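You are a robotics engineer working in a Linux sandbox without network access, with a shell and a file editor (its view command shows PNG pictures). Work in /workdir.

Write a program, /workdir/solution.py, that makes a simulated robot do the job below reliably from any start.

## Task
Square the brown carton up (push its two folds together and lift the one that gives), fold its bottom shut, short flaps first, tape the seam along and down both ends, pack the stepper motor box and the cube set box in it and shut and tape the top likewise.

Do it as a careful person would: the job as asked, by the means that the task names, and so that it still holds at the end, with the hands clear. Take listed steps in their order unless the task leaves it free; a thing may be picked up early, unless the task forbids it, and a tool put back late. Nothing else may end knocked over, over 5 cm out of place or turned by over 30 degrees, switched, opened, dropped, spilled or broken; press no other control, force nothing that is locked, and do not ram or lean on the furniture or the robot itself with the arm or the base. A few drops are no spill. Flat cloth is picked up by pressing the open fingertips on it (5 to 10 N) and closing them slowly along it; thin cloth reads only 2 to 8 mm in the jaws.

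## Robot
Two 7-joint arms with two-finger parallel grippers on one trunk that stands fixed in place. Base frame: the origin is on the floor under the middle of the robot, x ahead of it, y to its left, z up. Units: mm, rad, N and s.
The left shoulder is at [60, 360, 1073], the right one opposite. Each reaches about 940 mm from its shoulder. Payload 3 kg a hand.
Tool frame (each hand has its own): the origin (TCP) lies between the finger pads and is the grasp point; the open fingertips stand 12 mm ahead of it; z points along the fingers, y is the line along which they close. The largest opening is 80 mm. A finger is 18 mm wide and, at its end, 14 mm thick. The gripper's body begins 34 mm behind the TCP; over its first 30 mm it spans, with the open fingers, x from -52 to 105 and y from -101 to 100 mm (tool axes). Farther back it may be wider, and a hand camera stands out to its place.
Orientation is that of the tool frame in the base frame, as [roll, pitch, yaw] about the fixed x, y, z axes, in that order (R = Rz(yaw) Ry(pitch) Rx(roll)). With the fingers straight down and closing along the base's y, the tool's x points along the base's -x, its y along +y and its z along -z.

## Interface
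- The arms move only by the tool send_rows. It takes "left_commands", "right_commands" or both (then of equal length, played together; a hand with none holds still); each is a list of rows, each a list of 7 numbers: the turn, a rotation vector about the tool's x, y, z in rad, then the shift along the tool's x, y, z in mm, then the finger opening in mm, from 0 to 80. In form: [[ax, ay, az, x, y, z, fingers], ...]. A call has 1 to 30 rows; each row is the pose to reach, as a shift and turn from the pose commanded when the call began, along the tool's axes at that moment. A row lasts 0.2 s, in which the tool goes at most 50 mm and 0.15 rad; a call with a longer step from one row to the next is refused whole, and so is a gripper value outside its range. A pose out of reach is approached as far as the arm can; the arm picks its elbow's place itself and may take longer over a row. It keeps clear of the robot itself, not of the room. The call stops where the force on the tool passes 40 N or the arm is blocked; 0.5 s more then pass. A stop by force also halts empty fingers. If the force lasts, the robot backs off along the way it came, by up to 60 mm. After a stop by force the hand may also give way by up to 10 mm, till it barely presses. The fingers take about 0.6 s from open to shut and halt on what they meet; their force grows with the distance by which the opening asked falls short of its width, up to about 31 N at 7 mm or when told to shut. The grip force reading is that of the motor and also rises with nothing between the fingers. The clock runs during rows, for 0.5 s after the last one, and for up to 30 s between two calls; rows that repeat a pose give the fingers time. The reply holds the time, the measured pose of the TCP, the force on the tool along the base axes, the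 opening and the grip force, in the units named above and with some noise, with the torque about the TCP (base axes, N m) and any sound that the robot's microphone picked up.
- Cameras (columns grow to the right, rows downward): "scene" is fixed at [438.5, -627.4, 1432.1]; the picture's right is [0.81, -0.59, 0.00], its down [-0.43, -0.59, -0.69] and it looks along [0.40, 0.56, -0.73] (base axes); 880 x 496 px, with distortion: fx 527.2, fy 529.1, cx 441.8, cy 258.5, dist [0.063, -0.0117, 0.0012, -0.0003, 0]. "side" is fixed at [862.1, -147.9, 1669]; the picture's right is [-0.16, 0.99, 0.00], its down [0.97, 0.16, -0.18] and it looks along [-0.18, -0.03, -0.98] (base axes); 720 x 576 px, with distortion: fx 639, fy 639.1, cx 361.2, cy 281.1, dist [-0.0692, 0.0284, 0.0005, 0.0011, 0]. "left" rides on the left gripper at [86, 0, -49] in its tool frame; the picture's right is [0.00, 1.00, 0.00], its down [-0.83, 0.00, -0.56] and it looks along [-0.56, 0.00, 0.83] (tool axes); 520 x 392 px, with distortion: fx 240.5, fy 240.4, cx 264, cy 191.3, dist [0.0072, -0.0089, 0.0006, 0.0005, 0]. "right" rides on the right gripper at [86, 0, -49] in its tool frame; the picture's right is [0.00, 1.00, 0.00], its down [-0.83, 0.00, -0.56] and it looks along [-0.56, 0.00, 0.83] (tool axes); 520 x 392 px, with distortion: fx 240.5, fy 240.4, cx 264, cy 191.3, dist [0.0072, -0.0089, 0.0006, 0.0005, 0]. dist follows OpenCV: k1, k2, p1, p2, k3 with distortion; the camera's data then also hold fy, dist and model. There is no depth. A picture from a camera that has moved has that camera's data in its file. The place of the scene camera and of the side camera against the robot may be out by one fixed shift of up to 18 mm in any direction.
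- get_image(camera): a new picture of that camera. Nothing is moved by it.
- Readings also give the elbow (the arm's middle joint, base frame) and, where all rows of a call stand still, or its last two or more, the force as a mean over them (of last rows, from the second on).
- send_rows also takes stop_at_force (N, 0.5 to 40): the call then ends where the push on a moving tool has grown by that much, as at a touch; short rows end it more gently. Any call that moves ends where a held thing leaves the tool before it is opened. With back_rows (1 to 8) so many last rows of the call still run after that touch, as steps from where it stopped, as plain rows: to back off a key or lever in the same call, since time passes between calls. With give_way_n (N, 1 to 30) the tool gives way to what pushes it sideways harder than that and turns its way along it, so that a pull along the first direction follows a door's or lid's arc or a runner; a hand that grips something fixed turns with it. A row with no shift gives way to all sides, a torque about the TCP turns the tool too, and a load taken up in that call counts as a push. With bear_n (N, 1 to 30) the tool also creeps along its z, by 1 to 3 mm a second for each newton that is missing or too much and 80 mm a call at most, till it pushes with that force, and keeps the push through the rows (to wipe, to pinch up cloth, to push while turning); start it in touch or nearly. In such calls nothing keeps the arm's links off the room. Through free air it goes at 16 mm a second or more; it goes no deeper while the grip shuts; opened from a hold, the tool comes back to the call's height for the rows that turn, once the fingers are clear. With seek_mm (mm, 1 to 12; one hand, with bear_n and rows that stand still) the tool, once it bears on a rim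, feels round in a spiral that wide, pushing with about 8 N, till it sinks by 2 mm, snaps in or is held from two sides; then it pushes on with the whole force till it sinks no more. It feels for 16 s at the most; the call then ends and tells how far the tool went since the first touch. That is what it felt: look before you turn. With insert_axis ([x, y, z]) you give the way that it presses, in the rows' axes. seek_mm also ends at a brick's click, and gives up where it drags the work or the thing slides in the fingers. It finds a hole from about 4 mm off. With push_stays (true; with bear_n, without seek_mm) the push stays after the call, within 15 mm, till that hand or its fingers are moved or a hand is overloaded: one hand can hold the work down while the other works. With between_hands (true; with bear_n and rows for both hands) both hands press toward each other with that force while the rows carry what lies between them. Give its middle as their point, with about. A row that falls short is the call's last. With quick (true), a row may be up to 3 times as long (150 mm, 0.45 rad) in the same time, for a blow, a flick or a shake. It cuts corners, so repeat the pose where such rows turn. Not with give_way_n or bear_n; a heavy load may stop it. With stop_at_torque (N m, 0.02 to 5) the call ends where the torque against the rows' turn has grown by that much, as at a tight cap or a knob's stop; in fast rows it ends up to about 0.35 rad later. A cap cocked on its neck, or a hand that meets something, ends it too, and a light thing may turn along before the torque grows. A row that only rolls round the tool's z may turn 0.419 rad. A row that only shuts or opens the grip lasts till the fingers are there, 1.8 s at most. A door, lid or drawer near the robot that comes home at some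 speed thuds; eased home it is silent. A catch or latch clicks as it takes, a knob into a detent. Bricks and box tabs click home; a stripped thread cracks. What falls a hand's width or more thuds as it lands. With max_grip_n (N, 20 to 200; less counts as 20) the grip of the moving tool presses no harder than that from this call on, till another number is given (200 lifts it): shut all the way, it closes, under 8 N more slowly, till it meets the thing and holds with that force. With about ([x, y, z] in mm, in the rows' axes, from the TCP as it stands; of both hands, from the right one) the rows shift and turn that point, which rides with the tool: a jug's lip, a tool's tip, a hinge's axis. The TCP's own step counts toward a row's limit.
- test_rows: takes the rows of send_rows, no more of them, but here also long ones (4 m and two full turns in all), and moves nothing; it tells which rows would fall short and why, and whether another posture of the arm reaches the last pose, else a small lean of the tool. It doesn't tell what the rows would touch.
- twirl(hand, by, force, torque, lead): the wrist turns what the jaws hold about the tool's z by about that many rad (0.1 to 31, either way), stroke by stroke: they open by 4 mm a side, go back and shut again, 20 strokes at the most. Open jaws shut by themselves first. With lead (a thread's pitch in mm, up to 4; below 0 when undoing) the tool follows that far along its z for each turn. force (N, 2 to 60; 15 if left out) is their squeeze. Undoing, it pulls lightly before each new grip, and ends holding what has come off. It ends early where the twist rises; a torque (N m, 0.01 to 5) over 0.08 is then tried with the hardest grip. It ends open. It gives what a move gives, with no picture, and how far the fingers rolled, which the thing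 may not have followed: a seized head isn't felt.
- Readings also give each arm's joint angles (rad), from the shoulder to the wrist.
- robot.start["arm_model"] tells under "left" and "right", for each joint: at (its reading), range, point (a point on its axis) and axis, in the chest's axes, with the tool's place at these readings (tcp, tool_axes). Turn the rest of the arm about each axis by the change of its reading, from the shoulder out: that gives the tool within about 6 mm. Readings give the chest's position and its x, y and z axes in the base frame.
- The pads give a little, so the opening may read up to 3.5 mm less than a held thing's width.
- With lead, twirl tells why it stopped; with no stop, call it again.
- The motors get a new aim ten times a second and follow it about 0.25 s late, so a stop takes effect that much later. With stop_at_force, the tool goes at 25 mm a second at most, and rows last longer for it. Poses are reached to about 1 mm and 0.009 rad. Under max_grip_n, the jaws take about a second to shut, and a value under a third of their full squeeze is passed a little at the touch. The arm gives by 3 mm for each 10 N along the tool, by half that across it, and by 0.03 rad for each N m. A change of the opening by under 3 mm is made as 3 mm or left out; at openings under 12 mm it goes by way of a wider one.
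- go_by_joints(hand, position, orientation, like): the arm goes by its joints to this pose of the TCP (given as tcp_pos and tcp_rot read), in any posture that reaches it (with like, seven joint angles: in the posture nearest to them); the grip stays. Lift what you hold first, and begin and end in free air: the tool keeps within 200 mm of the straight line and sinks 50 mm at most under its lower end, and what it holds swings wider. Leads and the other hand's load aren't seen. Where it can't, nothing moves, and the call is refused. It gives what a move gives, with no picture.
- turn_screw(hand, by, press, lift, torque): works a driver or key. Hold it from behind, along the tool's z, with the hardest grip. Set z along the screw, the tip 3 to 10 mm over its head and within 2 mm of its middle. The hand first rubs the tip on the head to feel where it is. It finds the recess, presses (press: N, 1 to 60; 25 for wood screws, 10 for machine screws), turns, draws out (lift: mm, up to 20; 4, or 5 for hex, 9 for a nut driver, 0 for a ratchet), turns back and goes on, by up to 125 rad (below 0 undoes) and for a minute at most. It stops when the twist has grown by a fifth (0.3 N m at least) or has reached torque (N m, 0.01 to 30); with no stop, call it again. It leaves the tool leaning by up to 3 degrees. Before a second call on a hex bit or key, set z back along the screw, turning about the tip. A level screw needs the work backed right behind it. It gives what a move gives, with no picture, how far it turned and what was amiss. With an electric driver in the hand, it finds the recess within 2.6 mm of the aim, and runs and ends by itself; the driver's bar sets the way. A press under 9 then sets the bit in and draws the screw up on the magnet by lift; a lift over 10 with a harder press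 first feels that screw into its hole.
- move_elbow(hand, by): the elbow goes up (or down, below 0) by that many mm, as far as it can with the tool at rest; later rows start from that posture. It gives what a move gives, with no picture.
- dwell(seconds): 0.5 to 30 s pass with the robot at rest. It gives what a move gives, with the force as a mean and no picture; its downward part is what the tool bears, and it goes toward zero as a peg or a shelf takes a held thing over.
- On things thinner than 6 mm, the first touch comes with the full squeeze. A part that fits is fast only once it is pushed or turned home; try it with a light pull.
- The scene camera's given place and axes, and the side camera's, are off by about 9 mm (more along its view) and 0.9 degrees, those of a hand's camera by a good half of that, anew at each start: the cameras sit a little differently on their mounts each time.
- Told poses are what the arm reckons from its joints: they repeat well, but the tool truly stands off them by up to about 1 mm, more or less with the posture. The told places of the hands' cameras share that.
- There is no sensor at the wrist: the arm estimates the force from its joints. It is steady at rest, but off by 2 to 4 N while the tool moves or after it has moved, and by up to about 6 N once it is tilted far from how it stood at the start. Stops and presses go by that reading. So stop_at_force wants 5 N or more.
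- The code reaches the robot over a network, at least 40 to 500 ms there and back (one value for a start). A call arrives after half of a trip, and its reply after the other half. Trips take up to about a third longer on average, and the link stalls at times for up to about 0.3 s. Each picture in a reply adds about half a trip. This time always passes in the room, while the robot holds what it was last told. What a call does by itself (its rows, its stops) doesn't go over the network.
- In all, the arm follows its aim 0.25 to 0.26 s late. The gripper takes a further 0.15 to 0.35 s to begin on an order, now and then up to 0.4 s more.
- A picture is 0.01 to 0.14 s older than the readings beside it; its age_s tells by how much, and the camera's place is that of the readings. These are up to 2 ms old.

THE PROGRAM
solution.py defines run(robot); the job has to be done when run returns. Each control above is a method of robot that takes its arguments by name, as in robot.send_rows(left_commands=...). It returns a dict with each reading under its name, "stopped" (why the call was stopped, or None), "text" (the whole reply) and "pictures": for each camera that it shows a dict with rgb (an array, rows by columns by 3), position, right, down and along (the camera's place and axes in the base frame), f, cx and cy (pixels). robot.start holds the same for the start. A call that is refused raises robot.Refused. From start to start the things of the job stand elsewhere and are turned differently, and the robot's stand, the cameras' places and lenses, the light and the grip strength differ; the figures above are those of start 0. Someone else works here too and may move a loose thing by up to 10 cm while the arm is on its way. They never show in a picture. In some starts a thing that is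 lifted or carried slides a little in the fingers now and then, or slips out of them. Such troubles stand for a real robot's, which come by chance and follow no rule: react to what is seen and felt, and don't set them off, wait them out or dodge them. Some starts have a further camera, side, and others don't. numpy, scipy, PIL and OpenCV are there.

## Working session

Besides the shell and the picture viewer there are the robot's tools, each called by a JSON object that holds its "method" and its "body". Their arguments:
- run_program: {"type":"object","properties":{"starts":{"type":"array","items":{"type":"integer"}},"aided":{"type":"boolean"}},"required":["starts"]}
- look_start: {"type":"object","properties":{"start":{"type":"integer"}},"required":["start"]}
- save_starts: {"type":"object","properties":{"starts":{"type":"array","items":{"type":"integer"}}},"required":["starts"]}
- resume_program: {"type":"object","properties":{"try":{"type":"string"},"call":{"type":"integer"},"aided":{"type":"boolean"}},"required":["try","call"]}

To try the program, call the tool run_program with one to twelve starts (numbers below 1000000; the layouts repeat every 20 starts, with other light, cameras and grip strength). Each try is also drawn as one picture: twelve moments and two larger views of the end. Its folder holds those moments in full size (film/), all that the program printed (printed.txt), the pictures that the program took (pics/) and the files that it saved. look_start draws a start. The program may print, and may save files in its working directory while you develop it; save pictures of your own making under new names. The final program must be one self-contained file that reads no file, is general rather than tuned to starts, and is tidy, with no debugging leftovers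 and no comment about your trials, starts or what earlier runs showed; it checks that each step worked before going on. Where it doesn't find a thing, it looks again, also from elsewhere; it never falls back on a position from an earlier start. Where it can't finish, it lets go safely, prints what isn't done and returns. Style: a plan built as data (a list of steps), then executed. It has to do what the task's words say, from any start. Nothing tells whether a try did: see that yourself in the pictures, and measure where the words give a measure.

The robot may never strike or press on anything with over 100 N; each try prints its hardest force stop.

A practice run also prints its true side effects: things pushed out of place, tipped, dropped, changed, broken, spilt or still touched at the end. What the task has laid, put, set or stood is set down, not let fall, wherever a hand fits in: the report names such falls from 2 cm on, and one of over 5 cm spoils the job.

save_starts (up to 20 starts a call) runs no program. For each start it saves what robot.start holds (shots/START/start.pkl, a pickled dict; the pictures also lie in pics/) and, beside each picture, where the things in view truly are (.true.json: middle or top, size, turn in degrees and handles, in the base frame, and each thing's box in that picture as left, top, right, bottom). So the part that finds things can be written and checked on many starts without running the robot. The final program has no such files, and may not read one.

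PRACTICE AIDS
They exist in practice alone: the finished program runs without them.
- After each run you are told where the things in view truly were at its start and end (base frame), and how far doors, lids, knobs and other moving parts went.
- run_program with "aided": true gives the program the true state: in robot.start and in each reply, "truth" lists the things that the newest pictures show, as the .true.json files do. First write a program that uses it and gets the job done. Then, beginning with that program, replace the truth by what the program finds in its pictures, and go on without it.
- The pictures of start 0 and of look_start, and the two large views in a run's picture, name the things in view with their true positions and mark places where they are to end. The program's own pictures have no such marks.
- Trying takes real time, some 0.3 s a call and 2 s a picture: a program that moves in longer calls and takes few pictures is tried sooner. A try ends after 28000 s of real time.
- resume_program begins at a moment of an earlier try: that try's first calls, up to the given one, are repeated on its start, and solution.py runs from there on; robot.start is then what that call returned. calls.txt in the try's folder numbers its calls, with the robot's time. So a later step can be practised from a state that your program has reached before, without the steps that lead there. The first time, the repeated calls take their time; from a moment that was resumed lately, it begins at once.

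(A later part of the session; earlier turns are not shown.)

```bash
cd /workdir && cat fin/c_vision.py
```

```text
# ---------------------------------------------------------------- seeing

CAMERA_PLACE = np.array([86.0, 0.0, -49.0])     # in the tool frame
CAMERA_AXES = np.column_stack([[0, 1, 0], [-0.8262, 0, -0.5634], [-0.5634, 0, 0.8262]])
CARD_TINT = np.array([0.17, -0.19])             # log(red / green), log(blue / green), less the bench's


def looking(eye, target):
    """The tool pose that has its camera at eye and the target in mid picture, fingers down."""
    along = unit(np.subtract(target, eye))
    right = unit(np.cross(along, -Z))
    R = np.column_stack([right, np.cross(along, right), along]) @ CAMERA_AXES.T
    return pose(eye - R @ CAMERA_PLACE, R)


def orbit(target, azimuth, elevation, distance):
    s, c = sin_cos(elevation)
    return looking(target + distance * (heading(azimuth) * c + Z * s), target)


class Camera:
    """What has been learnt of a hand camera: how it sits on its mount, and its colour cast."""

    def __init__(self):
        self.mount = np.eye(4)
        self.bench_tint = None


class View:
    """One picture of a hand camera."""

    def __init__(self, picture, camera, tool, opening):
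        self.camera, self.tool, self.layers = camera, tool, {}
        self.lens = np.array([[picture['f'], 0, picture['cx']], [0, picture['fy'], picture['cy']], [0, 0, 1]])
        self.told = pose(picture['position'], Rotation.from_matrix(
            np.column_stack([picture['right'], picture['down'], picture['along']])).as_matrix())
        rgb = cv2.undistort(picture['rgb'], self.lens, np.array(picture['dist'], float))
        light = np.log(cv2.GaussianBlur(rgb.astype(np.float32), (0, 0), 0.7) + 4)
        self.tint = light[..., [0, 2]] - light[..., [1]]
        self.light = light.mean(2)
        hidden = cv2.dilate(self.mask(placed(tool, finger_shape(opening))), np.ones((27, 27), np.uint8))
        self.usable = np.pad(1 - hidden[5:-5, 5:-5], 5).astype(np.float32)

    def project(self, points):
        T = self.told @ self.camera.mount
        local = (points - T[:3, 3]) @ T[:3, :3] @ self.lens.T
        return local[..., :2] / np.maximum(local[..., 2:], 8.0)

    def mask(self, parts):
        image = np.zeros(self.light.shape, np.uint8)
        for part in parts:
            corners = np.clip(self.project(part), -3000, 3000)
            cv2.fillConvexPoly(image, cv2.convexHull(np.round(corners * 8).astype(np.int32)), 1, shift=3)
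        return image

    def layer(self, colour):
        """How far each pixel has this colour, from 0 to 1."""
        if colour not in self.layers:
            red, blue = np.moveaxis(self.tint - self.camera.bench_tint, 2, 0)
            brown = (red * CARD_TINT[0] + blue * CARD_TINT[1]) / (CARD_TINT @ CARD_TINT)
            off = np.abs(red * CARD_TINT[1] - blue * CARD_TINT[0]) / (CARD_TINT @ CARD_TINT)
            if colour == 'blue':
                share = self.solid((blue - red > 0.65) & (blue > 0.1 - 0.9 * red), blue - red, 0.09)
            elif colour == 'green':
                share = self.solid((red < -0.2) & (blue < 0.1 - 0.9 * red), -red - blue / 2, 0.06)
            else:
                share = {'card': np.where(off < 0.4 + 0.35 * brown, (brown - 0.1) / 0.9, 0),
                         'bench': 2 - np.hypot(red, blue) / 0.04,
                         'red': (red + blue - 0.15) / 0.6 * (red > 0.2)}[colour]
            self.layers[colour] = np.clip(share, 0, 1).astype(np.float32)
        return self.layers[colour]

    def solid(self, strong, strength, faint):
        """A box's whole face: its strong colour, the thin rims of it round the white labels, and those."""
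        ridges = cv2.morphologyEx(strength.astype(np.float32), cv2.MORPH_TOPHAT, np.ones((7, 7), np.uint8))
        blobs = (strong | (ridges > faint) & (strength > 1.3 * faint) & (self.light > 3.8)).astype(np.uint8)
        count, labels = cv2.connectedComponents(blobs)
        solid = np.zeros(blobs.shape, np.uint8)
        for label in np.flatnonzero(np.bincount(labels[strong], minlength=count) > 15):
            core = np.argwhere(strong & (labels == label))
            points = np.argwhere(labels == label)
            points = points[np.hypot(*(points - core.mean(0)).T) < 1.2 * np.hypot(*np.ptp(core, axis=0))]
            cv2.fillConvexPoly(solid, cv2.convexHull(points[:, ::-1].astype(np.int32)), 1)
        return cv2.GaussianBlur(solid.astype(np.float32), (0, 0), 0.6)


def sample(image, pixels):
    pixels = pixels.astype(np.float32)
    return cv2.remap(image, pixels[..., 0], pixels[..., 1], cv2.INTER_LINEAR, borderValue=0)


def overlap(parts, views, colour):
    """How well the shape covers the colour and no more: 1 where they agree in all the views."""
    hit = size = spill = rim = 0.0
    for view in views:
        inside = view.mask(parts)
        x, y, w, h = cv2.boundingRect(inside)
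        crop = np.s_[max(y - 8, 0):y + h + 8, max(x - 8, 0):x + w + 8]
        inside, usable, share = inside[crop], view.usable[crop], view.layer(colour)[crop]
        around = (cv2.dilate(inside, np.ones((13, 13), np.uint8)) - inside) * usable
        inside = inside * usable
        hit, size = hit + (share * inside).sum(), size + inside.sum()
        spill, rim = spill + (share * around).sum(), rim + around.sum()
    return hit / (size + 30) - 0.5 * spill / (rim + 30)


def search(shape, guess, doubt, views, colour):
    """Roughly fit the numbers of shape(numbers), one at a time, so that the shape covers the colour."""
    votes = [(2 * view.layer(colour) - 1) * view.usable for view in views]

    def worth(values):
        parts = shape(values)
        return (sum(vote[view.mask(parts) > 0].sum() for view, vote in zip(views, votes))
                - 40 * np.sum(np.abs(values - guess) / doubt))

    numbers = guess
    for scale, loose in ((1, 3), (0.3, 3), (1, None), (0.3, None), (0.1, None)):
        for i in np.flatnonzero(doubt[:loose] > 3):
            steps = np.outer(np.linspace(-2, 2, 9) * doubt[i] * scale, np.eye(len(guess))[i])
            numbers = max(numbers + steps, key=worth)
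    return numbers


def outline_matches(parts, view, colour, reach):
    """Points on the shape's outline, each with the nearby edge of the colour along its normal."""
    starts, ends, shares, normals = [], [], [], []
    corners, first = view.project(np.vstack(parts)), 0
    for part in parts:
        ring = first + cv2.convexHull(corners[first:first + len(part)].astype(np.float32), returnPoints=False)[:, 0]
        first += len(part)
        for i, j in zip(ring, np.roll(ring, -1)):
            edge = corners[j] - corners[i]
            count = int(min(np.hypot(*edge) / 4, 150))
            if count:
                starts, ends = starts + [i] * count, ends + [j] * count
                shares += list((np.arange(count) + 0.5) / count)
                normals += [unit([edge[1], -edge[0]])] * count
    if not starts:
        return None
    blend = np.zeros((len(starts), len(corners)))
    blend[np.arange(len(starts)), starts] = 1 - np.array(shares)
    blend[np.arange(len(starts)), ends] = shares
    pixels, normals = view.project(blend @ np.vstack(parts)), np.array(normals)
    steps = np.arange(-reach - 3, reach + 3.1, 0.5)
    lines = pixels[:, None] + steps[:, None] * normals[:, None]
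    inner = sample(view.mask(parts).astype(np.float32), pixels[:, None] + np.array([[2], [4]]) * normals[:, None])
    bell = np.arange(-6, 7) * np.exp(-np.arange(-6, 7) ** 2 / 14)
    drop = cv2.filter2D(sample(view.layer(colour), lines), -1, -bell[None] / bell[7:].sum())
    drop *= cv2.erode(sample(view.usable, lines), np.ones((1, 13), np.uint8)) > 0.99
    best = 6 + np.argmax((drop * (1 - 0.3 * np.abs(steps) / reach))[:, 6:-6], axis=1)
    before, peak, after = (drop[np.arange(len(best)), best + k] for k in (-1, 0, 1))
    offset = steps[best] + np.clip(0.25 * (after - before) / np.maximum(2 * peak - before - after, 1e-4), -0.5, 0.5)
    shown = (inner.max(1) < 0.3) & (sample(view.usable, pixels[:, None])[:, 0] > 0.99)
    found = shown & (peak > 0.35)
    return blend[found], normals[found], (pixels + offset[:, None] * normals)[found], shown.sum()


def align(shape, guess, doubt, views, colour, reaches=(14, 8, 4, 3)):
    """Fit the numbers of shape(numbers) to the views; doubt is how far each may be out.

    Returns the numbers and the share of the outline that lies on an edge of the colour."""
    numbers = guess = np.array(guess, float)
    for reach in reaches:
        parts = shape(numbers)
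        matches = [(view, *m) for view in views for m in [outline_matches(parts, view, colour, reach)] if m]

        def misses(values):
            corners = np.vstack(shape(values))
            return np.concatenate([((view.project(blend @ corners) - edge) * normals).sum(1)
                                   for view, blend, normals, edge, _ in matches] + [np.zeros(0)])

        def cost(values):
            miss = misses(values)
            return np.r_[miss / (1 + (miss / (reach / 5)) ** 2) ** 0.35, (values - guess) / doubt]

        numbers = least_squares(cost, numbers, x_scale=doubt, max_nfev=15).x
    return numbers, (np.abs(misses(numbers)) < 2).sum() / (sum(m[-1] for m in matches) + 10)


class Map:
    """The bench seen from above, on a grid."""

    STEP = 5.0
    xs, ys = np.arange(330, 1150, STEP), np.arange(-850, 600, STEP)

    @classmethod
    def layers(cls, views, colour, height):
        """For each view the colour at this height, and whether the view shows the place."""
        grid = np.stack(np.broadcast_arrays(cls.xs[:, None], cls.ys[None], height), -1)
        pixels = [view.project(grid) for view in views]
        shown = np.array([sample(view.usable, p) > 0.99 for view, p in zip(views, pixels)])
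        return np.array([sample(view.layer(colour), p) for view, p in zip(views, pixels)]) * shown, shown

    @classmethod
    def mean(cls, views, colour, height):
        shares, shown = cls.layers(views, colour, height)
        return (shares.sum(0) / (shown.sum(0) + 0.2)).astype(np.float32)

    @classmethod
    def places(cls, image, parts, yaws, count=4):
        """The likeliest (x, y, yaw) of these parts' footprint in a map, best first."""
        half = int(np.hypot(*np.vstack(parts)[:, :2].T).max() / cls.STEP) + 6
        found = []
        for yaw in yaws:
            inside = np.zeros((2 * half + 1,) * 2, np.uint8)
            for part in placed(pose([0, 0, 0], turn(Z, yaw)), parts):
                cells = np.round(part[:, 1::-1] / cls.STEP + half).astype(np.int32)
                cv2.fillConvexPoly(inside, cv2.convexHull(cells), 1)
            around = cv2.dilate(inside, np.ones((9, 9), np.uint8)) - inside
            score = cv2.filter2D(image, -1, inside / inside.sum() - 0.6 * around / around.sum(),
                                 borderType=cv2.BORDER_CONSTANT)
            for _ in range(count):
                i, j = np.unravel_index(score.argmax(), score.shape)
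                found.append((score[i, j], cls.xs[i], cls.ys[j], yaw))
                cv2.circle(score, (int(j), int(i)), 14, -1, -1)
        chosen = []
        for _, *place in sorted(found, reverse=True):
            if len(chosen) < count and all(np.hypot(place[0] - p[0], place[1] - p[1]) > 60 for p in chosen):
                chosen.append(place)
        return chosen


def bench_tint(views, height):
    """The commonest pale, warm tint in the space before the robot."""
    grid = np.stack(np.meshgrid(np.arange(560, 1000, 6), np.arange(-550, 350, 6), [height]), -1)[:, :, 0]
    tints = np.vstack([sample(v.tint, v.project(grid))[sample(v.usable, v.project(grid)) > 0.99] for v in views])
    counts, reds, blues = np.histogram2d(*tints.T, bins=(26, 28), range=((-0.09, 0.17), (-0.28, 0.0)))
    i, j = np.unravel_index(cv2.GaussianBlur(counts, (0, 0), 1).argmax(), counts.shape)
    return np.median(tints[np.hypot(*(tints - [reds[i], blues[j]]).T) < 0.04], axis=0)


def bench_edges(views, bench):
    """x of the bench's near edge and y of its left end."""
    top = (Map.mean(views, 'bench', bench) > 0.6).astype(np.uint8)
    top = cv2.morphologyEx(top, cv2.MORPH_OPEN, np.ones((5, 5), np.uint8)).astype(bool)
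    columns = top[:, (np.abs(Map.ys) < 300) & top.any(0)]
    near = np.percentile(Map.xs[columns.argmax(0)], 25)
    rows = top[(Map.xs > near) & (Map.xs < near + 280) & top.any(1)]
    return near, np.median(Map.ys[::-1][rows[:, ::-1].argmax(1)])


def find_flat_carton(views, bench):
    """The flat carton or None; its yaw runs from the fold nearer to its slots to the other."""
    def shape(numbers):
        return Carton(bench, *numbers).parts()

    def slot_contrast(x, y, yaw):
        T = pose([x, y, bench + 11], turn(Z, yaw))
        lines = [carry(T, block(np.arange(u - 9, u + 10, 1.5), np.r_[-105:-50:5, 55:110:5], [0])).reshape(13, -1, 3)
                 for u in (-30, 30)]
        contrast = np.zeros(2)
        for view in views:
            pixels = [view.project(line) for line in lines]
            if all(sample(view.usable, p).min() > 0.99 for p in pixels):
                contrast += [np.mean(np.ptp(sample(view.light, p), axis=0)) for p in pixels]
        return contrast

    places = Map.places(Map.mean(views, 'card', bench + 8), shape((0, 0, 0)), range(-180, 0, 4), 2)
    (x, y, yaw), fit = max((align(shape, p, (30, 30, 10), views, 'card') for p in places), key=lambda f: f[1])
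    near, far = slot_contrast(x, y, yaw)
    if fit < 0.3 or overlap(shape((x, y, yaw)), views, 'card') < 0.6 or near == far:
        return None
    place, _ = align(shape, (x, y, wrap(yaw if near > far else yaw + 180)), (10, 10, 3), views, 'card', (5, 3))
    return Carton(bench, *place)


def calibrate(cameras, views, carton):
    """Fit the cameras' mounts and the bench's height to the flat carton, seen from all round."""
    def shape(numbers):
        for camera, mount in zip(cameras, numbers[4:].reshape(-1, 6)):
            camera.mount = pose(mount[:3], Rotation.from_rotvec(np.radians(mount[3:])).as_matrix())
        return Carton(*numbers[:4]).parts()

    guess = np.r_[carton.bench, carton.x, carton.y, carton.yaw, np.zeros(6 * len(cameras))]
    doubt = np.r_[40, 30, 30, 10, np.tile([4, 4, 4, 0.8, 0.8, 0.8], len(cameras))]
    numbers, fit = align(shape, guess, doubt, views, 'card', (20, 14, 8, 5, 3, 3))
    shape(numbers)
    return Carton(*numbers[:4]) if fit > 0.6 else None


def find_carton(views, expected):
    """The carton, lying or standing as expected but anywhere near and with its folds measured, or None."""
    def carton(numbers):
        return replace(expected, x=numbers[0], y=numbers[1], yaw=numbers[2], wall=numbers[3],
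                       flaps=tuple(numbers[4:]))

    def shape(numbers):
        return carton(numbers).parts()

    upright = expected.roll == expected.pitch == 0
    guess = np.r_[expected.x, expected.y, expected.yaw, expected.wall, expected.flaps]
    doubt = np.r_[40, 40, 15, 40 if expected.roll else 0.5 if expected.other_flaps else 6, [45 if upright else 2] * 4]
    rough = search(shape, guess, doubt, views, 'card')
    free, as_expected = (align(shape, start, np.minimum(doubt, 12), views, 'card', (8, 5, 3))
                         for start in (rough, np.r_[rough[:4], guess[4:]]))
    numbers, fit = free if free[1] > as_expected[1] + 0.03 else as_expected
    return carton(numbers) if fit > 0.55 and overlap(shape(numbers), views, 'card') > 0.65 else None


def carton_shift(carton, views):
    """How far, at its ends, the views show the carton to have been moved."""
    def shape(numbers):
        return replace(carton, x=numbers[0], y=numbers[1], yaw=numbers[2]).parts()

    guess = np.array([carton.x, carton.y, carton.yaw])
    shift = search(shape, guess, np.array([30, 30, 10]), views, 'card') - guess
    return np.hypot(*shift[:2]) + abs(np.radians(shift[2])) * LENGTH / 2


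def tape_shown(carton, views):
    """The share of the far end, the seam and the near end that looks unlike the board on both sides of it."""
    mouth, shares = carton.mouth(), []
    down, along = range(-46, -7, 4), range(-94, 95, 4)
    for xs, zs, out in (([103], down, X), (along, [2], Z), ([-103], down, -X)):
        view = max(views, key=lambda v: unit(v.told[:3, 3] - mouth[:3, 3]) @ mouth[:3, :3] @ out)

        def colour(ys):
            pixels = view.project(np.array([carry(mouth, block(xs, [y], zs)) for y in ys]))
            return np.median(np.dstack([sample(view.tint, pixels), 0.4 * sample(view.light, pixels)]), axis=0)

        board = (colour((-48, -44, -40)) + colour((40, 44, 48))) / 2
        shares.append(np.mean(np.linalg.norm(colour((-16, -12, -8, 8, 12, 16)) - board, axis=1) > 0.05))
    return shares


def refit_box(name, box, views, reaches=(14, 8, 4, 3)):
    """The box fitted from about where it is, and how well it then agrees with the views."""
    def shape(numbers):
        return Box(box.level, *numbers, box.size).parts()

    place, fit = align(shape, (box.x, box.y, box.yaw), (40, 40, 60), views, BOX_COLOUR[name], reaches)
    return Box(box.level, *place, box.size), (fit + overlap(shape(place), views, BOX_COLOUR[name])) / 2


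def find_box(name, views, level, where):
    """The box, on whichever face it rests, at a place for which where(x, y) holds; or None."""
    colour, (a, b, c) = BOX_COLOUR[name], BOX_SIZE[name]
    best, score = None, 0.55
    image = Map.mean(views, colour, level + c * 0.6) * where(Map.xs[:, None], Map.ys[None])
    for x, y, _ in Map.places(image, [CORNERS * 28], [0], 3):
        near = [v for v in views if overlap([CORNERS * 15 + [x, y, level + 20]], [v], colour) > 0.05]
        for size, yaw in itertools.product({(a, b, c), (a, c, b), (b, c, a)} if near else (), (0, 45, 90, 135)):
            box, worth = refit_box(name, Box(level, x, y, yaw, size), near, (20, 10, 5, 3))
            worth += 0.03 * (size == (a, b, c))
            if worth > score and where(box.x, box.y):
                best, score = box, worth
    return best


def refit_gun(gun, views):
    """The gun fitted from about where it is, and how well it then agrees with the views; if it lies flat, it stays so."""
    def place(numbers):
        return pose(gun[:3, 3] + numbers[:3], Rotation.from_rotvec(np.radians(numbers[3:])).as_matrix() @ gun[:3, :3])

    def shape(numbers):
        return placed(place(numbers), GUN_RED[hub_side])

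    sides = [carry(np.linalg.inv(gun), view.told[:3, 3])[2] > 0 for view in views]
    hub_side, loose = np.mean(sides) > 0.5, 15 if abs(gun[2, 2]) < 0.995 else 0.01
    views = [view for view, side in zip(views, sides) if side == hub_side]
    numbers, fit = align(shape, np.zeros(6), (30, 30, loose, loose, loose, 15), views, 'red', (24, 14, 8, 4, 3))
    parts = shape(numbers)
    return place(numbers), (fit + min(overlap(parts, views, 'red'), overlap(parts[:1], views, 'red'))) / 2


def find_gun(views, bench, least_worth):
    """The pose of the tape gun, or None. It lies on either side or, after a fall, may lean on something."""
    def best(rests):
        fits = []
        for rest in rests:
            parts = placed(rest, GUN_RED[rest[2, 2] > -0.5])
            image = Map.mean(views, 'red', np.mean([part[:, 2].mean() for part in parts]) + 5)
            fits += [refit_gun(pose([x, y, 0], turn(Z, yaw)) @ rest, views)
                     for x, y, yaw in Map.places(image, parts, range(0, 360, 6), 2)]
        return max(fits, key=lambda fit: fit[1])

    gun, worth = best(lying_gun(0, 0, 0, bench, upright) for upright in (True, False))
    if worth < 0.72 and len(views) > 2:
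        leant = best(pose(Z * (bench + 30 + 1.5 * abs(slope)), turn(Y, slope) @ turn(X, roll))
                     for slope in (22, 45, -30) for roll in (0, 90, 180, 270))
        gun, worth = leant if leant[1] > worth + 0.08 else (gun, worth)
    return gun if worth > least_worth else None


def held_handle(view):
    """The gun's handle in the tool frame. It runs right under the camera: its width in each row tells its distance.

    Its end is out of the picture, unless it has slid along."""
    red = cv2.morphologyEx((view.layer('red') > 0.4).astype(np.uint8), cv2.MORPH_OPEN, np.ones((15, 15), np.uint8))
    labels, rows = cv2.connectedComponents(red)[1], np.arange(12, 270, 3)
    widths = (labels[rows] == 1 + np.bincount(labels[rows].ravel(), minlength=2)[1:].argmax()).sum(1)
    sharp = (widths > 50) & ((widths < 190) | (rows > 250))
    if sharp.sum() < 3:
        raise Trouble('the tape gun is not in the jaws')
    rays = np.array([[view.lens[0, 2], row, 1] for row in rows[sharp]]) @ np.linalg.inv(view.lens).T
    back = carry(np.linalg.inv(view.tool) @ view.told @ view.camera.mount,
                 rays * view.lens[0, 0] * HANDLE_WIDTH / widths[sharp, None])
    slope, z = np.polyfit(np.r_[back[:, 0], 0], np.r_[back[:, 2] + HANDLE_HALF_HEIGHT, 0], 1)
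    return pose([0 if widths[0] > 50 else back[:, 0].max() - 103, 0, z], turn(Y, -np.degrees(np.arctan(slope))))
```

```bash
cd /workdir && cat fin/e_job.py fin/j_tape.py fin/k_plan.py
```

```text
# ---------------------------------------------------------------- the job's state, and looking for things

WIDE_LOOKS = [{'left': looking([470, 230, 1190], [740, 130, 740]), 'right': looking([470, -330, 1190], [740, -400, 740])},
              {'left': looking([600, 330, 1230], [700, -50, 740]), 'right': looking([600, -330, 1230], [720, -120, 740])},
              {'left': looking([560, 150, 1230], [720, 300, 740]), 'right': looking([560, -450, 1230], [780, -600, 740])}]
ROUND_LOOKS = [((145, 55, 420), (-135, 55, 420)), ((125, 70, 400), (-115, 38, 400)), ((120, 55, 280), (-85, 52, 340)),
               ((85, 52, 340), (-110, 74, 400)), ((105, 38, 400), (-125, 56, 280))]
CLOSE_LOOKS = [(0, 58, 300), (0, 48, 380), (-40, 55, 360), (40, 55, 360)]
CARTON_LOOKS = [((130, 50, 340), (-60, 50, 340)), ((145, 38, 380), (-66, 36, 330)), ((110, 55, 420), (-120, 55, 420))]


class Job:
    """The robot, and what is known of the bench and the things on it."""

    def __init__(self, robot):
        self.arms = Arms(robot)
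        self.cameras = {hand: Camera() for hand in HANDS}
        self.bench, self.near_edge, self.left_end = 750.0, None, None
        self.carton, self.gun, self.boxes, self.views = None, None, {}, []
        self.carton_maybe = []          # other ways in which it may lie, should it fall
        self.gun_home = None            # where the gun lay before it was touched
        self.gun_hold = None            # the tool's pose in the gun's frame, while taping
        self.handle_taken = None        # how its handle looked in the jaws at first

    def station(self):
        """(x, y, yaw) at which both hands can work on the standing carton."""
        return max(685, self.near_edge + 90), -70, -14

    def on_bench(self, x, y):
        return (np.abs(x - self.near_edge - 270) < 280) & (np.abs(self.left_end - 440 - y) < 450)

    def bench_block(self):
        return block((self.near_edge, 1400), (-900, 900), (0, self.bench))

    def headroom(self):
        return max([self.bench + 110] + [highest(c.parts()) + 20 for c in [self.carton] + self.carton_maybe if c])

    def high(self, T, hang=0):
        """This pose, raised till the hand, and what hangs that far under it, clears everything."""
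        low = min(lowest(placed(T, hand_shape(80))), T[2, 3] - hang)
        return moved(T, Z * max(self.headroom() - low, 0))

    def over(self, hand, goal, hang=0):
        """A way straight up, over everything and straight down."""
        start = self.arms.aim[hand]
        return [self.high(T, hang) for T in [start] + line(hand, start, goal, 4)] + [goal]

    def reaches(self, **goals):
        return self.arms.reaches(**{hand: self.over(hand, goal) for hand, goal in goals.items()})

    def travel(self, grips=None, **goals):
        self.arms.move(**{hand: self.high(self.arms.aim[hand]) for hand in goals})
        self.arms.move(grips=grips, settle=1, **{hand: self.over(hand, goal) for hand, goal in goals.items()})

    def rest(self, *hands):
        self.travel(grips=dict.fromkeys(hands, 80), **{hand: REST[hand] for hand in hands})

    def view(self, hand):
        picture = self.arms.robot.get_image(camera=hand)['pictures'][hand]
        return View(picture, self.cameras[hand], self.arms.at(hand), self.arms.opening(hand))

    def look(self, poses):
        """Pictures from these poses, or from one of them where the arms can't take both."""
        for hands in dict.fromkeys([tuple(poses), *zip(poses)]):
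            goals = {hand: poses[hand] if hand in hands else REST[hand] for hand in HANDS}
            if self.reaches(**goals):
                self.travel(grips=dict.fromkeys(hands, 80), **goals)
                self.views = [self.view(hand) for hand in hands]
                return self.views
        return []

    def seek(self, name, find, looks, known=None):
        """Look from one place after another till the thing is found; with known views, each look adds to them."""
        for poses in looks + WIDE_LOOKS:
            views = self.look(poses)
            if known is not None:
                known += views
            found = find(known or views) if views else None
            if found is not None:
                return found
        raise Trouble(f'the {name} is not to be seen')

    def come_to_carton(self, grips, **goals):
        """Go near the carton and see that it is still there."""
        self.travel(grips=grips, **goals)
        if carton_shift(self.carton, [self.view(hand) for hand in goals]) > 14:
            raise Trouble('the carton is not where it was')

    def close_looks(self, hand, target):
        azimuth = yaw_of(SHOULDER[hand] - target)
        poses = [orbit(target, azimuth + off, *rest) for off, *rest in CLOSE_LOOKS]
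        return [{hand: T} for T in poses if within_arm(hand, T)]

    def see_carton(self, skip=0, **expected):
        """Measure the carton, which is expected to have changed so."""
        def find(views):
            found = filter(None, (find_carton(views, guess) for guess in [old] + self.carton_maybe))
            return max(found, key=lambda carton: overlap(carton.parts(), views, 'card'), default=None)

        old = self.carton = replace(self.carton, **expected)
        target = np.array([old.x, old.y, (self.bench + highest(old.parts())) / 2])
        looks = [{hand: orbit(target, *angles) for hand, angles in zip(HANDS, pair)} for pair in CARTON_LOOKS[skip:]]
        self.carton, self.carton_maybe = self.seek('carton', find, looks), []
        return self.carton

    def check_carton(self, complaint, good, **expected):
        """Measure the carton after a step; if it seems not good, look again from elsewhere before complaining."""
        if not any(good(self.see_carton(skip, **expected)) for skip in (0, 1)):
            raise Trouble(complaint)

    def see_box(self, name):
        old = self.boxes[name]
        looks = self.close_looks('left' if old.y > -30 else 'right', np.array([old.x, old.y, self.bench + 20]))
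        self.boxes[name] = self.seek(name, lambda views: find_box(name, views, self.bench, self.on_bench), looks)
        return self.boxes[name]

    def see_gun(self):
        def find(views):
            return find_gun(views, self.bench, 0.72 if len(views) < 3 else 0.55)

        self.gun = self.seek('tape gun', find, self.close_looks('right', carry(self.gun, [-40, 0, 0]))[:1], [])
        return self.gun


def survey(job):
    """Find the flat carton and the gun, set the cameras right on the carton, then find the bench's edges and the boxes."""
    def flat_carton(views):
        for camera in job.cameras.values():
            camera.bench_tint = bench_tint([v for v in views if v.camera is camera] or views, job.bench)
        return find_flat_carton(views, job.bench)

    def in_views(name, find):
        found = find(views)
        return job.seek(name, find, []) if found is None else found

    views = []
    rough = job.seek('flat carton', flat_carton, [], views)
    job.gun = in_views('tape gun', lambda some: find_gun(some, job.bench, 0.5))
    if flat_distance(job.gun[:3, 3], SHOULDER['right']) > 950:
        raise Trouble('the tape gun lies out of reach')
    middle = np.array([rough.x, rough.y, job.bench])
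    left_middle = np.array([690, max(rough.y, -60), job.bench])
    for left, right in ROUND_LOOKS:
        views += job.look({'left': looking(carry(orbit(left_middle, *left), CAMERA_PLACE), (left_middle + middle) / 2),
                           'right': orbit(np.minimum(middle, [730, np.inf, np.inf]), *right)})
    job.carton = calibrate(list(job.cameras.values()), views, rough)
    if job.carton is None:
        raise Trouble('the pictures of the flat carton do not agree')
    job.bench = job.carton.bench
    job.near_edge, job.left_end = bench_edges(views, job.bench)
    for name in BOX_SIZE:
        job.boxes[name] = in_views(name, lambda some: find_box(name, some, job.bench, job.on_bench))


# ---------------------------------------------------------------- taping, in the frame of the carton's mouth
# The roller runs up the far end, toward the robot along the seam and down the near end.

ROLLER_RADIUS = 12.0
END = LENGTH / 2 + BOARD + ROLLER_RADIUS            # x of the roller against the far end
TOP = BOARD / 2 + ROLLER_RADIUS                     # its z on the shut flaps
TAIL = 50                                           # how far the tape goes down each end
BESIDE = -190                                       # y of the gun where it passes the carton


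def roller_at(job, x, z, lean, y=0):
    """The tool pose that has the roller here, with the handle leant toward the robot from upright."""
    s, c = sin_cos(lean)
    rotation = facing(-Y, X * s - Z * c)
    return job.carton.mouth() @ pose([x, y, z] - rotation @ ROLLER, rotation) @ job.gun_hold


def on_seam(x, z, y=0):
    """The left fingers on both long flaps."""
    return fingertip([x, y, z], leaning(-X, 25), 1)


def beside_seam(x, z, y=58):
    """The left fingers on the carton's left edge, clear of the gun."""
    return fingertip([x, y, z], leaning(Y, 40), 1)


def at_gun_place(job):
    """The tool with the gun in its place; if that has pivoted in the jaws, the bench turns it back."""
    return pose((job.gun @ job.gun_hold)[:3, 3], (job.gun @ GUN_GRIP)[:3, :3])


def gun_way(job):
    """Low over the bench from the gun's place, back from what stands behind it, to upright beside the carton."""
    grip = at_gun_place(job)
    back = pose([660, min(grip[1, 3], job.carton.y - 370), grip[2, 3]], grip[:3, :3])
    body = placed(np.linalg.inv(job.gun_hold), GUN_BODY)
    return [moved(T, Z * (job.bench + 25 - lowest(placed(T, body))))
            for T in [grip, back] + line('right', back, roller_at(job, 30, 0, 0, BESIDE), 8)]


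def check_hold(job, firm=False):
    """Allow for how the gun has turned and slid in the jaws since it was taken; to tape, it must be firm in them."""
    shift = job.handle_taken @ np.linalg.inv(held_handle(job.view('right')))
    job.gun_hold = GUN_GRIP @ shift
    if firm and np.linalg.norm(shift[:3, 3]) > 7:
        raise Trouble('the tape gun has slid in the jaws')


def take_gun(job):
    grip_gun(job, GUN_GRIP)
    job.gun_hold, job.handle_taken = GUN_GRIP, held_handle(job.view('right'))
    job.arms.move(right=gun_way(job), step=25, spin=7)


def put_gun_back(job):
    """From anywhere on its way, or beside the carton."""
    check_hold(job)
    way = gun_way(job)
    nearest = min(range(len(way)), key=lambda k: np.linalg.norm((way[k] - job.arms.aim['right']) @ [100, 100, 100, 1]))
    job.arms.move(right=way[nearest::-1], step=25, spin=7)
    check_hold(job)
    release_gun(job, job.gun, at_gun_place(job))


def take_gun_away(job):
    """From wherever the taping was broken off."""
    mouth = job.carton.mouth()
    job.rest('left')
    now = job.arms.aim['right']
    if carry(np.linalg.inv(mouth), now[:3, 3])[1] > BESIDE + 30:
        clear = moved(now, 20 * heading(yaw_of(now[:3, 3] - mouth[:3, 3])))
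        job.arms.move(step=15, right=[clear, moved(clear, max(mouth[2, 3] + 230 - now[2, 3], 30) * Z),
                                      roller_at(job, 30, 70, 0, BESIDE)])
    put_gun_back(job)


class Roller:
    """Moves the roller through points (x, z, lean) over the seam.

    The arm gives a little, so how far the roller stays behind its aim tells how hard it presses."""

    def __init__(self, job, start):
        self.job, self.aims = job, [np.array(start)]

    def go(self, *points, step=4, spin=4):
        """Returns by how much, in x and z, the roller is off the last point."""
        job, aims, first = self.job, self.aims, len(self.aims)
        for point in points:
            aims.extend(np.linspace(aims[-1], point, 2 + int(abs(point[2] - aims[-1][2]) / 6))[1:])
        job.arms.move(right=[roller_at(job, *aim) for aim in aims[first:]], step=step, spin=spin, settle=2)
        gun = np.linalg.inv(job.carton.mouth()) @ job.arms.at('right') @ np.linalg.inv(job.gun_hold)
        return carry(gun, ROLLER)[::2] - aims[-1][:2]

    def press(self, way, lag, *points):
        """Roll along a face, aiming as far into it, this way, as it takes to lag so much; returns that depth."""
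        way, depth = np.array([*way, 0]), 0
        check_hold(self.job, firm=True)
        free = self.go(points[0] - 11 * way, step=10)
        for point in points:
            while (missing := lag - (free - self.go(point + depth * way)) @ way[:2]) > 0.5 and depth < 17:
                depth += min(1.2 * missing, 4)
            if lag - missing < 2:
                raise Trouble('the roller does not bear on the carton')
        return depth


def run_tape(job):
    """Lay one strip and cut it; tell whether it was heard to part."""
    arms, mouth, roller = job.arms, job.carton.mouth(), Roller(job, (END + 20, -TAIL, 0))
    check_hold(job, firm=True)
    arms.move(right=[roller_at(job, END + 20, -TAIL, 0, y) for y in (-115, 0)], step=20)
    far = END - min(roller.press((-1, 0), 8, *[(END, z, 0) for z in (-TAIL, -26, -3)]), 8.5)
    roller.go(*[(far - inward, z, 0) for inward, z in ((0, 4), (1, 8), (2, 11), (4, 13), (7, 14.5), (10, 22))])
    top = TOP - roller.press((0, -1), 3.2, (END - 20, TOP, 5))
    roller.go((60, top, 10), (10, top, 10), step=5)
    arms.move(left=[mouth @ on_seam(-75, 8), mouth @ on_seam(-85, 40, 10)], step=10)
    arms.move(left=[mouth @ beside_seam(*p) for p in ((-60, 60, 100), (0, 30, 70), (0, 8))], step=25, grips={'left': 80})
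    arms.move(left=mouth @ beside_seam(0, -8), step=3, settle=2)
    roller.go((-100, top, 10), (-104, top, 10), (-END - 8, TOP + 4, 10), step=5)
    roller.go((-END - 12, TOP, 88), step=20, spin=6)
    near = roller.press((1, 0), 3.4, *[(-END, z, 88) for z in (-6, -28, -TAIL)]) - END
    arms.sounds.clear()
    for lean in (55, 35, 25):
        roller.go((near - 2, -TAIL, lean), step=12)
        if 'snap' in arms.sounds:
            break
    roller.go((-END - 30, -TAIL, lean), step=10)
    arms.move(left=mouth @ beside_seam(0, 12), step=8)
    arms.move(left=mouth @ beside_seam(0, 110, 200), step=25,
              right=[roller_at(job, -END - 30, -TAIL, 25, -135), roller_at(job, 30, -TAIL, 0, BESIDE)])
    return 'snap' in arms.sounds


def tape(job):
    """Hold the long flaps shut, tape the seam and both ends, and put the gun down."""
    centre_carton(job)
    arms, mouth = job.arms, job.carton.mouth()
    job.come_to_carton({'left': 46}, left=mouth @ on_seam(-75, 75))
    arms.move(left=mouth @ on_seam(-75, 10), step=8)
    arms.move(left=mouth @ on_seam(-75, -3), step=4, settle=2)
    take_gun(job)
    if not run_tape(job):
        raise Trouble('the tape has not been cut')
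    attempt('putting the gun down', put_gun_back, job)


def check_tape(job):
    job.check_carton('the tape does not cover the seam and both ends', flaps=(90, 90, 90, 90),
                     good=lambda carton: min(carton.flaps[::2]) > 76 and min(tape_shown(carton, job.views)) > 0.85)


# ---------------------------------------------------------------- the plan

@dataclass(frozen=True)
class Step:
    name: str
    act: callable
    args: tuple = ()
    tries: int = 4
    back: int = 0       # how many of the steps before it are repeated if it goes wrong


PLAN = [
    Step('find the things', survey),
    Step('move the boxes out of the way', stow_boxes, tries=6),
    Step('slide the flat carton into reach', slide_flat_carton),
    Step('square the carton', square, back=1),
    Step('stand it bottom up', stand),
    Step('spread the long bottom flaps', spread_long_flaps),
    Step('fold the short bottom flaps', fold_short_flaps, (True,)),
    Step('fold the long bottom flaps', fold_long_flaps, (False,)),
    Step('ready the gun for the bottom', ready_gun),
    Step('tape the bottom', tape, tries=6, back=1),
    Step('leave the gun in its place', return_gun),
    Step('check the bottom tape', check_tape, back=3),
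    Step('turn the carton over', turn_over),
    Step('spread the long top flaps', spread_long_flaps),
    Step('pack the stepper motor box', pack, (STEPPER, -1), tries=6),
    Step('pack the cube set box', pack, (CUBE, 1), tries=6),
    Step('fold the short top flaps', fold_short_flaps, (False,)),
    Step('fold the long top flaps', fold_long_flaps, (True,)),
    Step('ready the gun for the top', ready_gun),
    Step('tape the top', tape, tries=6, back=1),
    Step('leave the gun in its place again', return_gun),
    Step('check the top tape', check_tape, back=3),
]


def let_go(job, hands):
    if min(map(job.arms.opening, hands)) < 78:
        job.arms.jaws(**{hand: min(job.arms.opening(hand) + 20, 80) for hand in hands})
    job.rest(*hands)


def withdraw(job):
    """Put the gun back if it is in hand, let go, and take the hands up and away: together, or else one by one."""
    arms = job.arms
    if job.gun_hold is not None and arms.opening('right') > 15:
        attempt('taking the gun away', take_gun_away, job)
    job.gun_hold = None
    for hands in (HANDS, ['right'], ['left'], ['right']):
        if attempt('letting go', let_go, job, hands) and all(np.allclose(arms.aim[h], REST[h]) for h in HANDS):
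            break
    for hand in HANDS:
        if arms.aim[hand][2, 3] > job.headroom() - 60:
            arms.ease(hand, REST[hand])


def carry_out(job, step, again):
    """Do a step; if it is done again, the carton may have shifted."""
    if again and job.carton:
        job.see_carton()
    step.act(job, *step.args)


def run(robot):
    job, index, failures, done = Job(robot), 0, Counter(), True
    while index < len(PLAN):
        step = PLAN[index]
        done = attempt(step.name, carry_out, job, step, not done)
        withdraw(job)
        failures[step] += not done
        if failures[step] == step.tries:
            print('Not done: ' + '; '.join(left.name for left in PLAN[index:]) + '.')
            return
        index += 1 if done else -step.back
    print('The carton is packed, shut and taped.')
```

```bash
cd /workdir && cat dev/inject.py dev/wrap.py; cat lg.sh; ls runs/045_start17 runs/045_start17/film; cat runs/045_start17/printed.txt 2>/dev/null | tail -40
```

```text
# practice only: open the jaws somewhere on the gun's way, to exercise the recovery
_INJ = {'n': 0}
_take_gun = take_gun
def take_gun(job):
    top = job.carton.other_flaps > 0
    if 'rng' not in _INJ:
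        _INJ['rng'] = np.random.default_rng(int(job.gun[0, 3] + job.gun[1, 3] * 7) % 1000 + 1); _INJ['bottom'] = _INJ['rng'].random() < 0.4
    key = 'T' if top else 'B'
    _INJ[key] = _INJ.get(key, 0) + 1
    if _INJ[key] > (2 if top else _INJ['bottom']): return _take_gun(job)
    grip_gun(job, GUN_GRIP)
    job.gun_hold, job.handle_taken = GUN_GRIP, held_handle(job.view('right'))
    way = gun_way(job) + [roller_at(job, END + 20, -TAIL, 0, -115)]
    k = int(_INJ['rng'].choice([6, 7, 8, 8, 9, 9, 10, 10, 11]))
    job.arms.move(right=way[:k], step=25, spin=7)
    LOG('INJECT', k)
    try: job.arms.jaws(right=40)
    except Trouble: pass
    job.gun_hold = None
    raise Trouble('injected drop %d' % k)


# ================= development wrapper (not part of the final program)
import json as _json, traceback as _tb, dataclasses as _dc, sys as _sys, time as _time
_L = []; _S = {}; _G = globals()
def _f(v, d=1): return np.array2string(np.round(np.asarray(v, float), d), separator=',', max_line_width=999, suppress_small=True).replace(' ', '').replace('.,', ',').replace('.]', ']')
def LOG(*a): _L.append(f"#{_S.get('n', 0)} " + ' '.join(str(x) for x in a))
def _true(truth):
    t = {x['name']: x for x in truth}; out = []
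    c, b = t.get('brown carton'), t.get('brown carton back wall')
    if c and b: out.append(f"C{_f((np.array(c['centre']) + b['centre']) / 2)} y{c['yaw']} t{c['tilt']} w{180 - b['now']:.0f}")
    elif c: out.append(f"Cfront{_f(c['centre'])} y{c['yaw']} t{c['tilt']}")
    for end in ('bottom', 'top'):
        a = [t.get(f'brown carton {s} {end} flap', {}).get('now') for s in ('back', 'left', 'front', 'right')]
        if any(x and abs(x) > 2 for x in a): out.append(end[0] + '(' + ','.join('-' if x is None else '%.0f' % x for x in a) + ')')
    for n, k in ((STEPPER, 'S'), (CUBE, 'Q'), ('red tape gun', 'G')):
        if n in t: out.append(f"{k}{_f(t[n]['centre'])} y{t[n]['yaw']}" + (f" t{t[n]['tilt']}" if t[n]['tilt'] else ''))
    return ' '.join(out)
class _Robot:
    def __init__(s, r): s.r = r; s.start = r.start; s.Refused = r.Refused; s.truth = {}; s.pics = []
    def __getattr__(s, name):
        def call(**kw):
            try: rep = getattr(s.r, name)(**kw)
            except s.r.Refused as e: _S['n'] += 1; LOG('REFUSED', name, str(e)[:200]); raise
            _S['n'] += 1; job = _S.get('job'); who = ' '.join(f.f_code.co_name for f in _frames() if f.f_code.co_name not in _SKIP)[:40]
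            if name == 'get_image':
                s.truth = {t['name']: t for t in rep.get('truth') or []}
                g = s.truth.get('red tape gun'); inhand = ' inhand' + _f(carry(np.linalg.inv(job.arms.at('right')), g['centre'])) if g and job.arms.opening('right') < 30 else ''
                LOG('pic', kw['camera'], who, inhand, _true(rep.get('truth') or [])); s.pics.append((_S['n'], kw['camera'], job.arms.opening(kw['camera']), rep.get('truth')))
            elif name == 'test_rows':
                if not rep['text'].startswith('every'): LOG('test', who, rep['text'][:130].replace('\n', '|'))
            else:
                hs = [h for h in HANDS if h + '_commands' in kw or name != 'send_rows' or np.linalg.norm(rep[h + '_contact_force']) > 7]; txt = []
                for h in hs:
                    p = np.array(rep[h + '_tcp_pos']); aim = job.arms.aim[h]
                    aim = carry(aim, kw[h + '_commands'][-1][3:6]) if h + '_commands' in kw else aim[:3, 3]
                    txt.append(f"{h[0]}{_f(p, 0)} e{_f(p - aim)} F{_f(rep[h + '_contact_force'], 0)} o{rep[h + '_opening']}" + (f" T{_f(rep[h + '_wrist_torque'], 2)}" if np.linalg.norm(rep[h + '_wrist_torque']) > .25 else ''))
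                extra = [l[:150] for l in rep['text'].split('\n') if l.startswith('heard') or 'out of reach' in l]
                LOG(f"{rep['time']:.0f}s", name[:4] if name != 'send_rows' else '', who, *txt, *extra, 'STOP ' + rep['stopped'][:110] if rep['stopped'] else ''); _S['t'] = rep['time']; _S.setdefault('joints', {})[_S['n']] = [rep[h + '_joint angles'] for h in HANDS]
            return rep
        return call
_SKIP = {'call', '_go2', 'move', 'hear', 'carry_out', 'attempt', 'run', '_run', 'act', 'view', '<listcomp>', '<genexpr>', 'seek', 'reaches', 'wrapped', '<module>', '<lambda>', 'follow'}
def _frames():
    f = _sys._getframe(1)
    while f and f.f_globals is _G: yield f; f = f.f_back
def _show(v):
    if isinstance(v, Carton): return f"C{_f([v.x, v.y])} y{v.yaw:.1f} w{v.wall:.1f} f{_f(v.flaps, 0)} r{v.roll} p{v.pitch} b{v.bench:.1f}"
    if isinstance(v, Box): return f"B{_f([v.x, v.y])} y{v.yaw:.1f} {v.size}"
    if isinstance(v, np.ndarray) and v.shape == (4, 4): return f"T{_f(v[:3, 3])} y{yaw_of(v[:, 0]):.1f} z{np.degrees(np.arcsin(v[2, 0])):.1f}"
    if isinstance(v, (tuple, list)): return '(' + ' '.join(_show(x) for x in v) + ')'
    return f'{v:.2f}' if isinstance(v, float) else str(v)
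def _watch(name):
    fn = _G[name]
    def wrapped(*a, **k):
        t = _time.process_time(); r = fn(*a, **k)
        if not (name == 'refit_box' and len(a) >= 4 or name == 'refit_gun' and any(f.f_code.co_name == 'find_gun' for f in _frames())):
            LOG('=', name, _show(r), f'{_time.process_time() - t:.1f}s')
            if name == 'find_carton': _S['finds'].append((_S['n'], len(a[0]), _dc.astuple(a[1])))
        return r
    _G[name] = wrapped
for _n in ('find_flat_carton', 'calibrate', 'find_carton', 'find_box', 'refit_box', 'find_gun', 'tape_shown', 'bench_edges', 'feel_bench', 'carton_shift', 'held_handle', 'refit_gun'):
    if _n in _G: _watch(_n)
_go = Roller.go
def _go2(self, *p, **k):
    r = _go(self, *p, **k); LOG('= go', _f(p[-1]), 'off', _f(r), 'grip', self.job.arms.reply['right_grasp_force']); return r
Roller.go = _go2
def _pack(v):
    if isinstance(v, (Carton, Box)): return {'_': type(v).__name__, 'v': [_pack(getattr(v, f.name)) for f in _dc.fields(v)]}
    if isinstance(v, Camera): return {'_': 'Camera', 'v': _pack(vars(v))}
    if isinstance(v, np.ndarray): return {'_': 'array', 'v': v.tolist()}
    if isinstance(v, dict): return {k: _pack(x) for k, x in v.items()}
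    if isinstance(v, (tuple, list)): return {'_': type(v).__name__, 'v': [_pack(x) for x in v]}
    return v.item() if isinstance(v, np.generic) else v
def _unpack(v):
    if not isinstance(v, dict): return v
    k = v.get('_')
    if k is None: return {a: _unpack(x) for a, x in v.items()}
    if k == 'array': return np.array(v['v'])
    if k == 'Camera': c = Camera(); vars(c).update(_unpack(v['v'])); return c
    x = [_unpack(y) for y in v['v']]
    return tuple(x) if k == 'tuple' else x if k == 'list' else _G[k](*x)
_run0, _carry_out, _Job = run, carry_out, Job
def print(*a):
    LOG('PRINT', *a); _sys.stdout.write(f"#{_S['n']} " + ' '.join(map(str, a))[:170] + '\n')
def Job(robot):
    job = _S['job'] = _Job(robot)
    if RESUME:
        st = _unpack(RESUME['state']); job.arms.aim, job.arms.grip = st.pop('aim'), st.pop('grip'); vars(job).update(st)
    return job
def carry_out(job, step, again):
    i = [s.name for s in PLAN].index(step.name)
    if RESUME and i < RESUME['step'] and not _S.get('begun'): return
    _S['begun'] = True
    if i > LAST: raise SystemExit
    LOG('STEP', i, step.name)
    _S['states'].append({'step': i, 'n': _S['n'], 'state': _pack({**{k: v for k, v in vars(job).items() if k not in ('arms', 'views', 'held_view')}, 'aim': job.arms.aim, 'grip': job.arms.grip})})
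    return _carry_out(job, step, again)
_withdraw = withdraw
def withdraw(job):
    if _S.get('begun'): _withdraw(job)
def run(robot):
    _S.update(n=RESUME['n'] if RESUME else 0, states=[], finds=[]); r = _Robot(robot)
    try: _run0(r)
    except SystemExit: pass
    except Exception: LOG(_tb.format_exc()); _sys.stdout.write(_tb.format_exc()[-700:])
    finally:
        open('log.txt', 'w').write('\n'.join(_L) + '\n')
        _json.dump({'states': _S['states'], 'pics': r.pics, 'finds': _S['finds'], 'joints': _S.get('joints')}, open('log.json', 'w'), default=float)
#!/bin/bash
# lg.sh run from to [width]
awk -v a=$2 -v b=$3 '{n=substr($1,2)+0} n>=a && n<=b' runs/$1/log.txt | grep -v " test " | sed 's/ run_tape tape//; s/ take_gun tape/ take/; s/ travel look/ look/' | cut -c1-${4:-200}
runs/045_start17:
calls.txt
film
film.png
log.json
log.txt
pics
printed.txt
solution.py

runs/045_start17/film:
00_0s.png
01_26s.png
02_52s.png
03_81s.png
04_105s.png
05_135s.png
06_174s.png
07_234s.png
08_294s.png
09_381s.png
10_477s.png
11_588s.png
#53 Trouble (move the boxes out of the way): the stepper motor box is not where it was.
#216 Trouble (tape the bottom): injected drop 10.
#238 Trouble (ready the gun for the bottom): the tape gun is not where it was.
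#259 Trouble (ready the gun for the bottom): the tape gun is not where it was.
#280 Trouble (ready the gun for the bottom): the tape gun is not where it was.
#302 Trouble (ready the gun for the bottom): stopped in row 3 (right hand): the force on the tool passed its limit at 40 N (the readings are from after the stop).
#307 Not done: ready the gun for the bottom; tape the bottom; leave the gun in its place; check the bottom tape; turn the carton over; spread the long top flaps; pack the step
```

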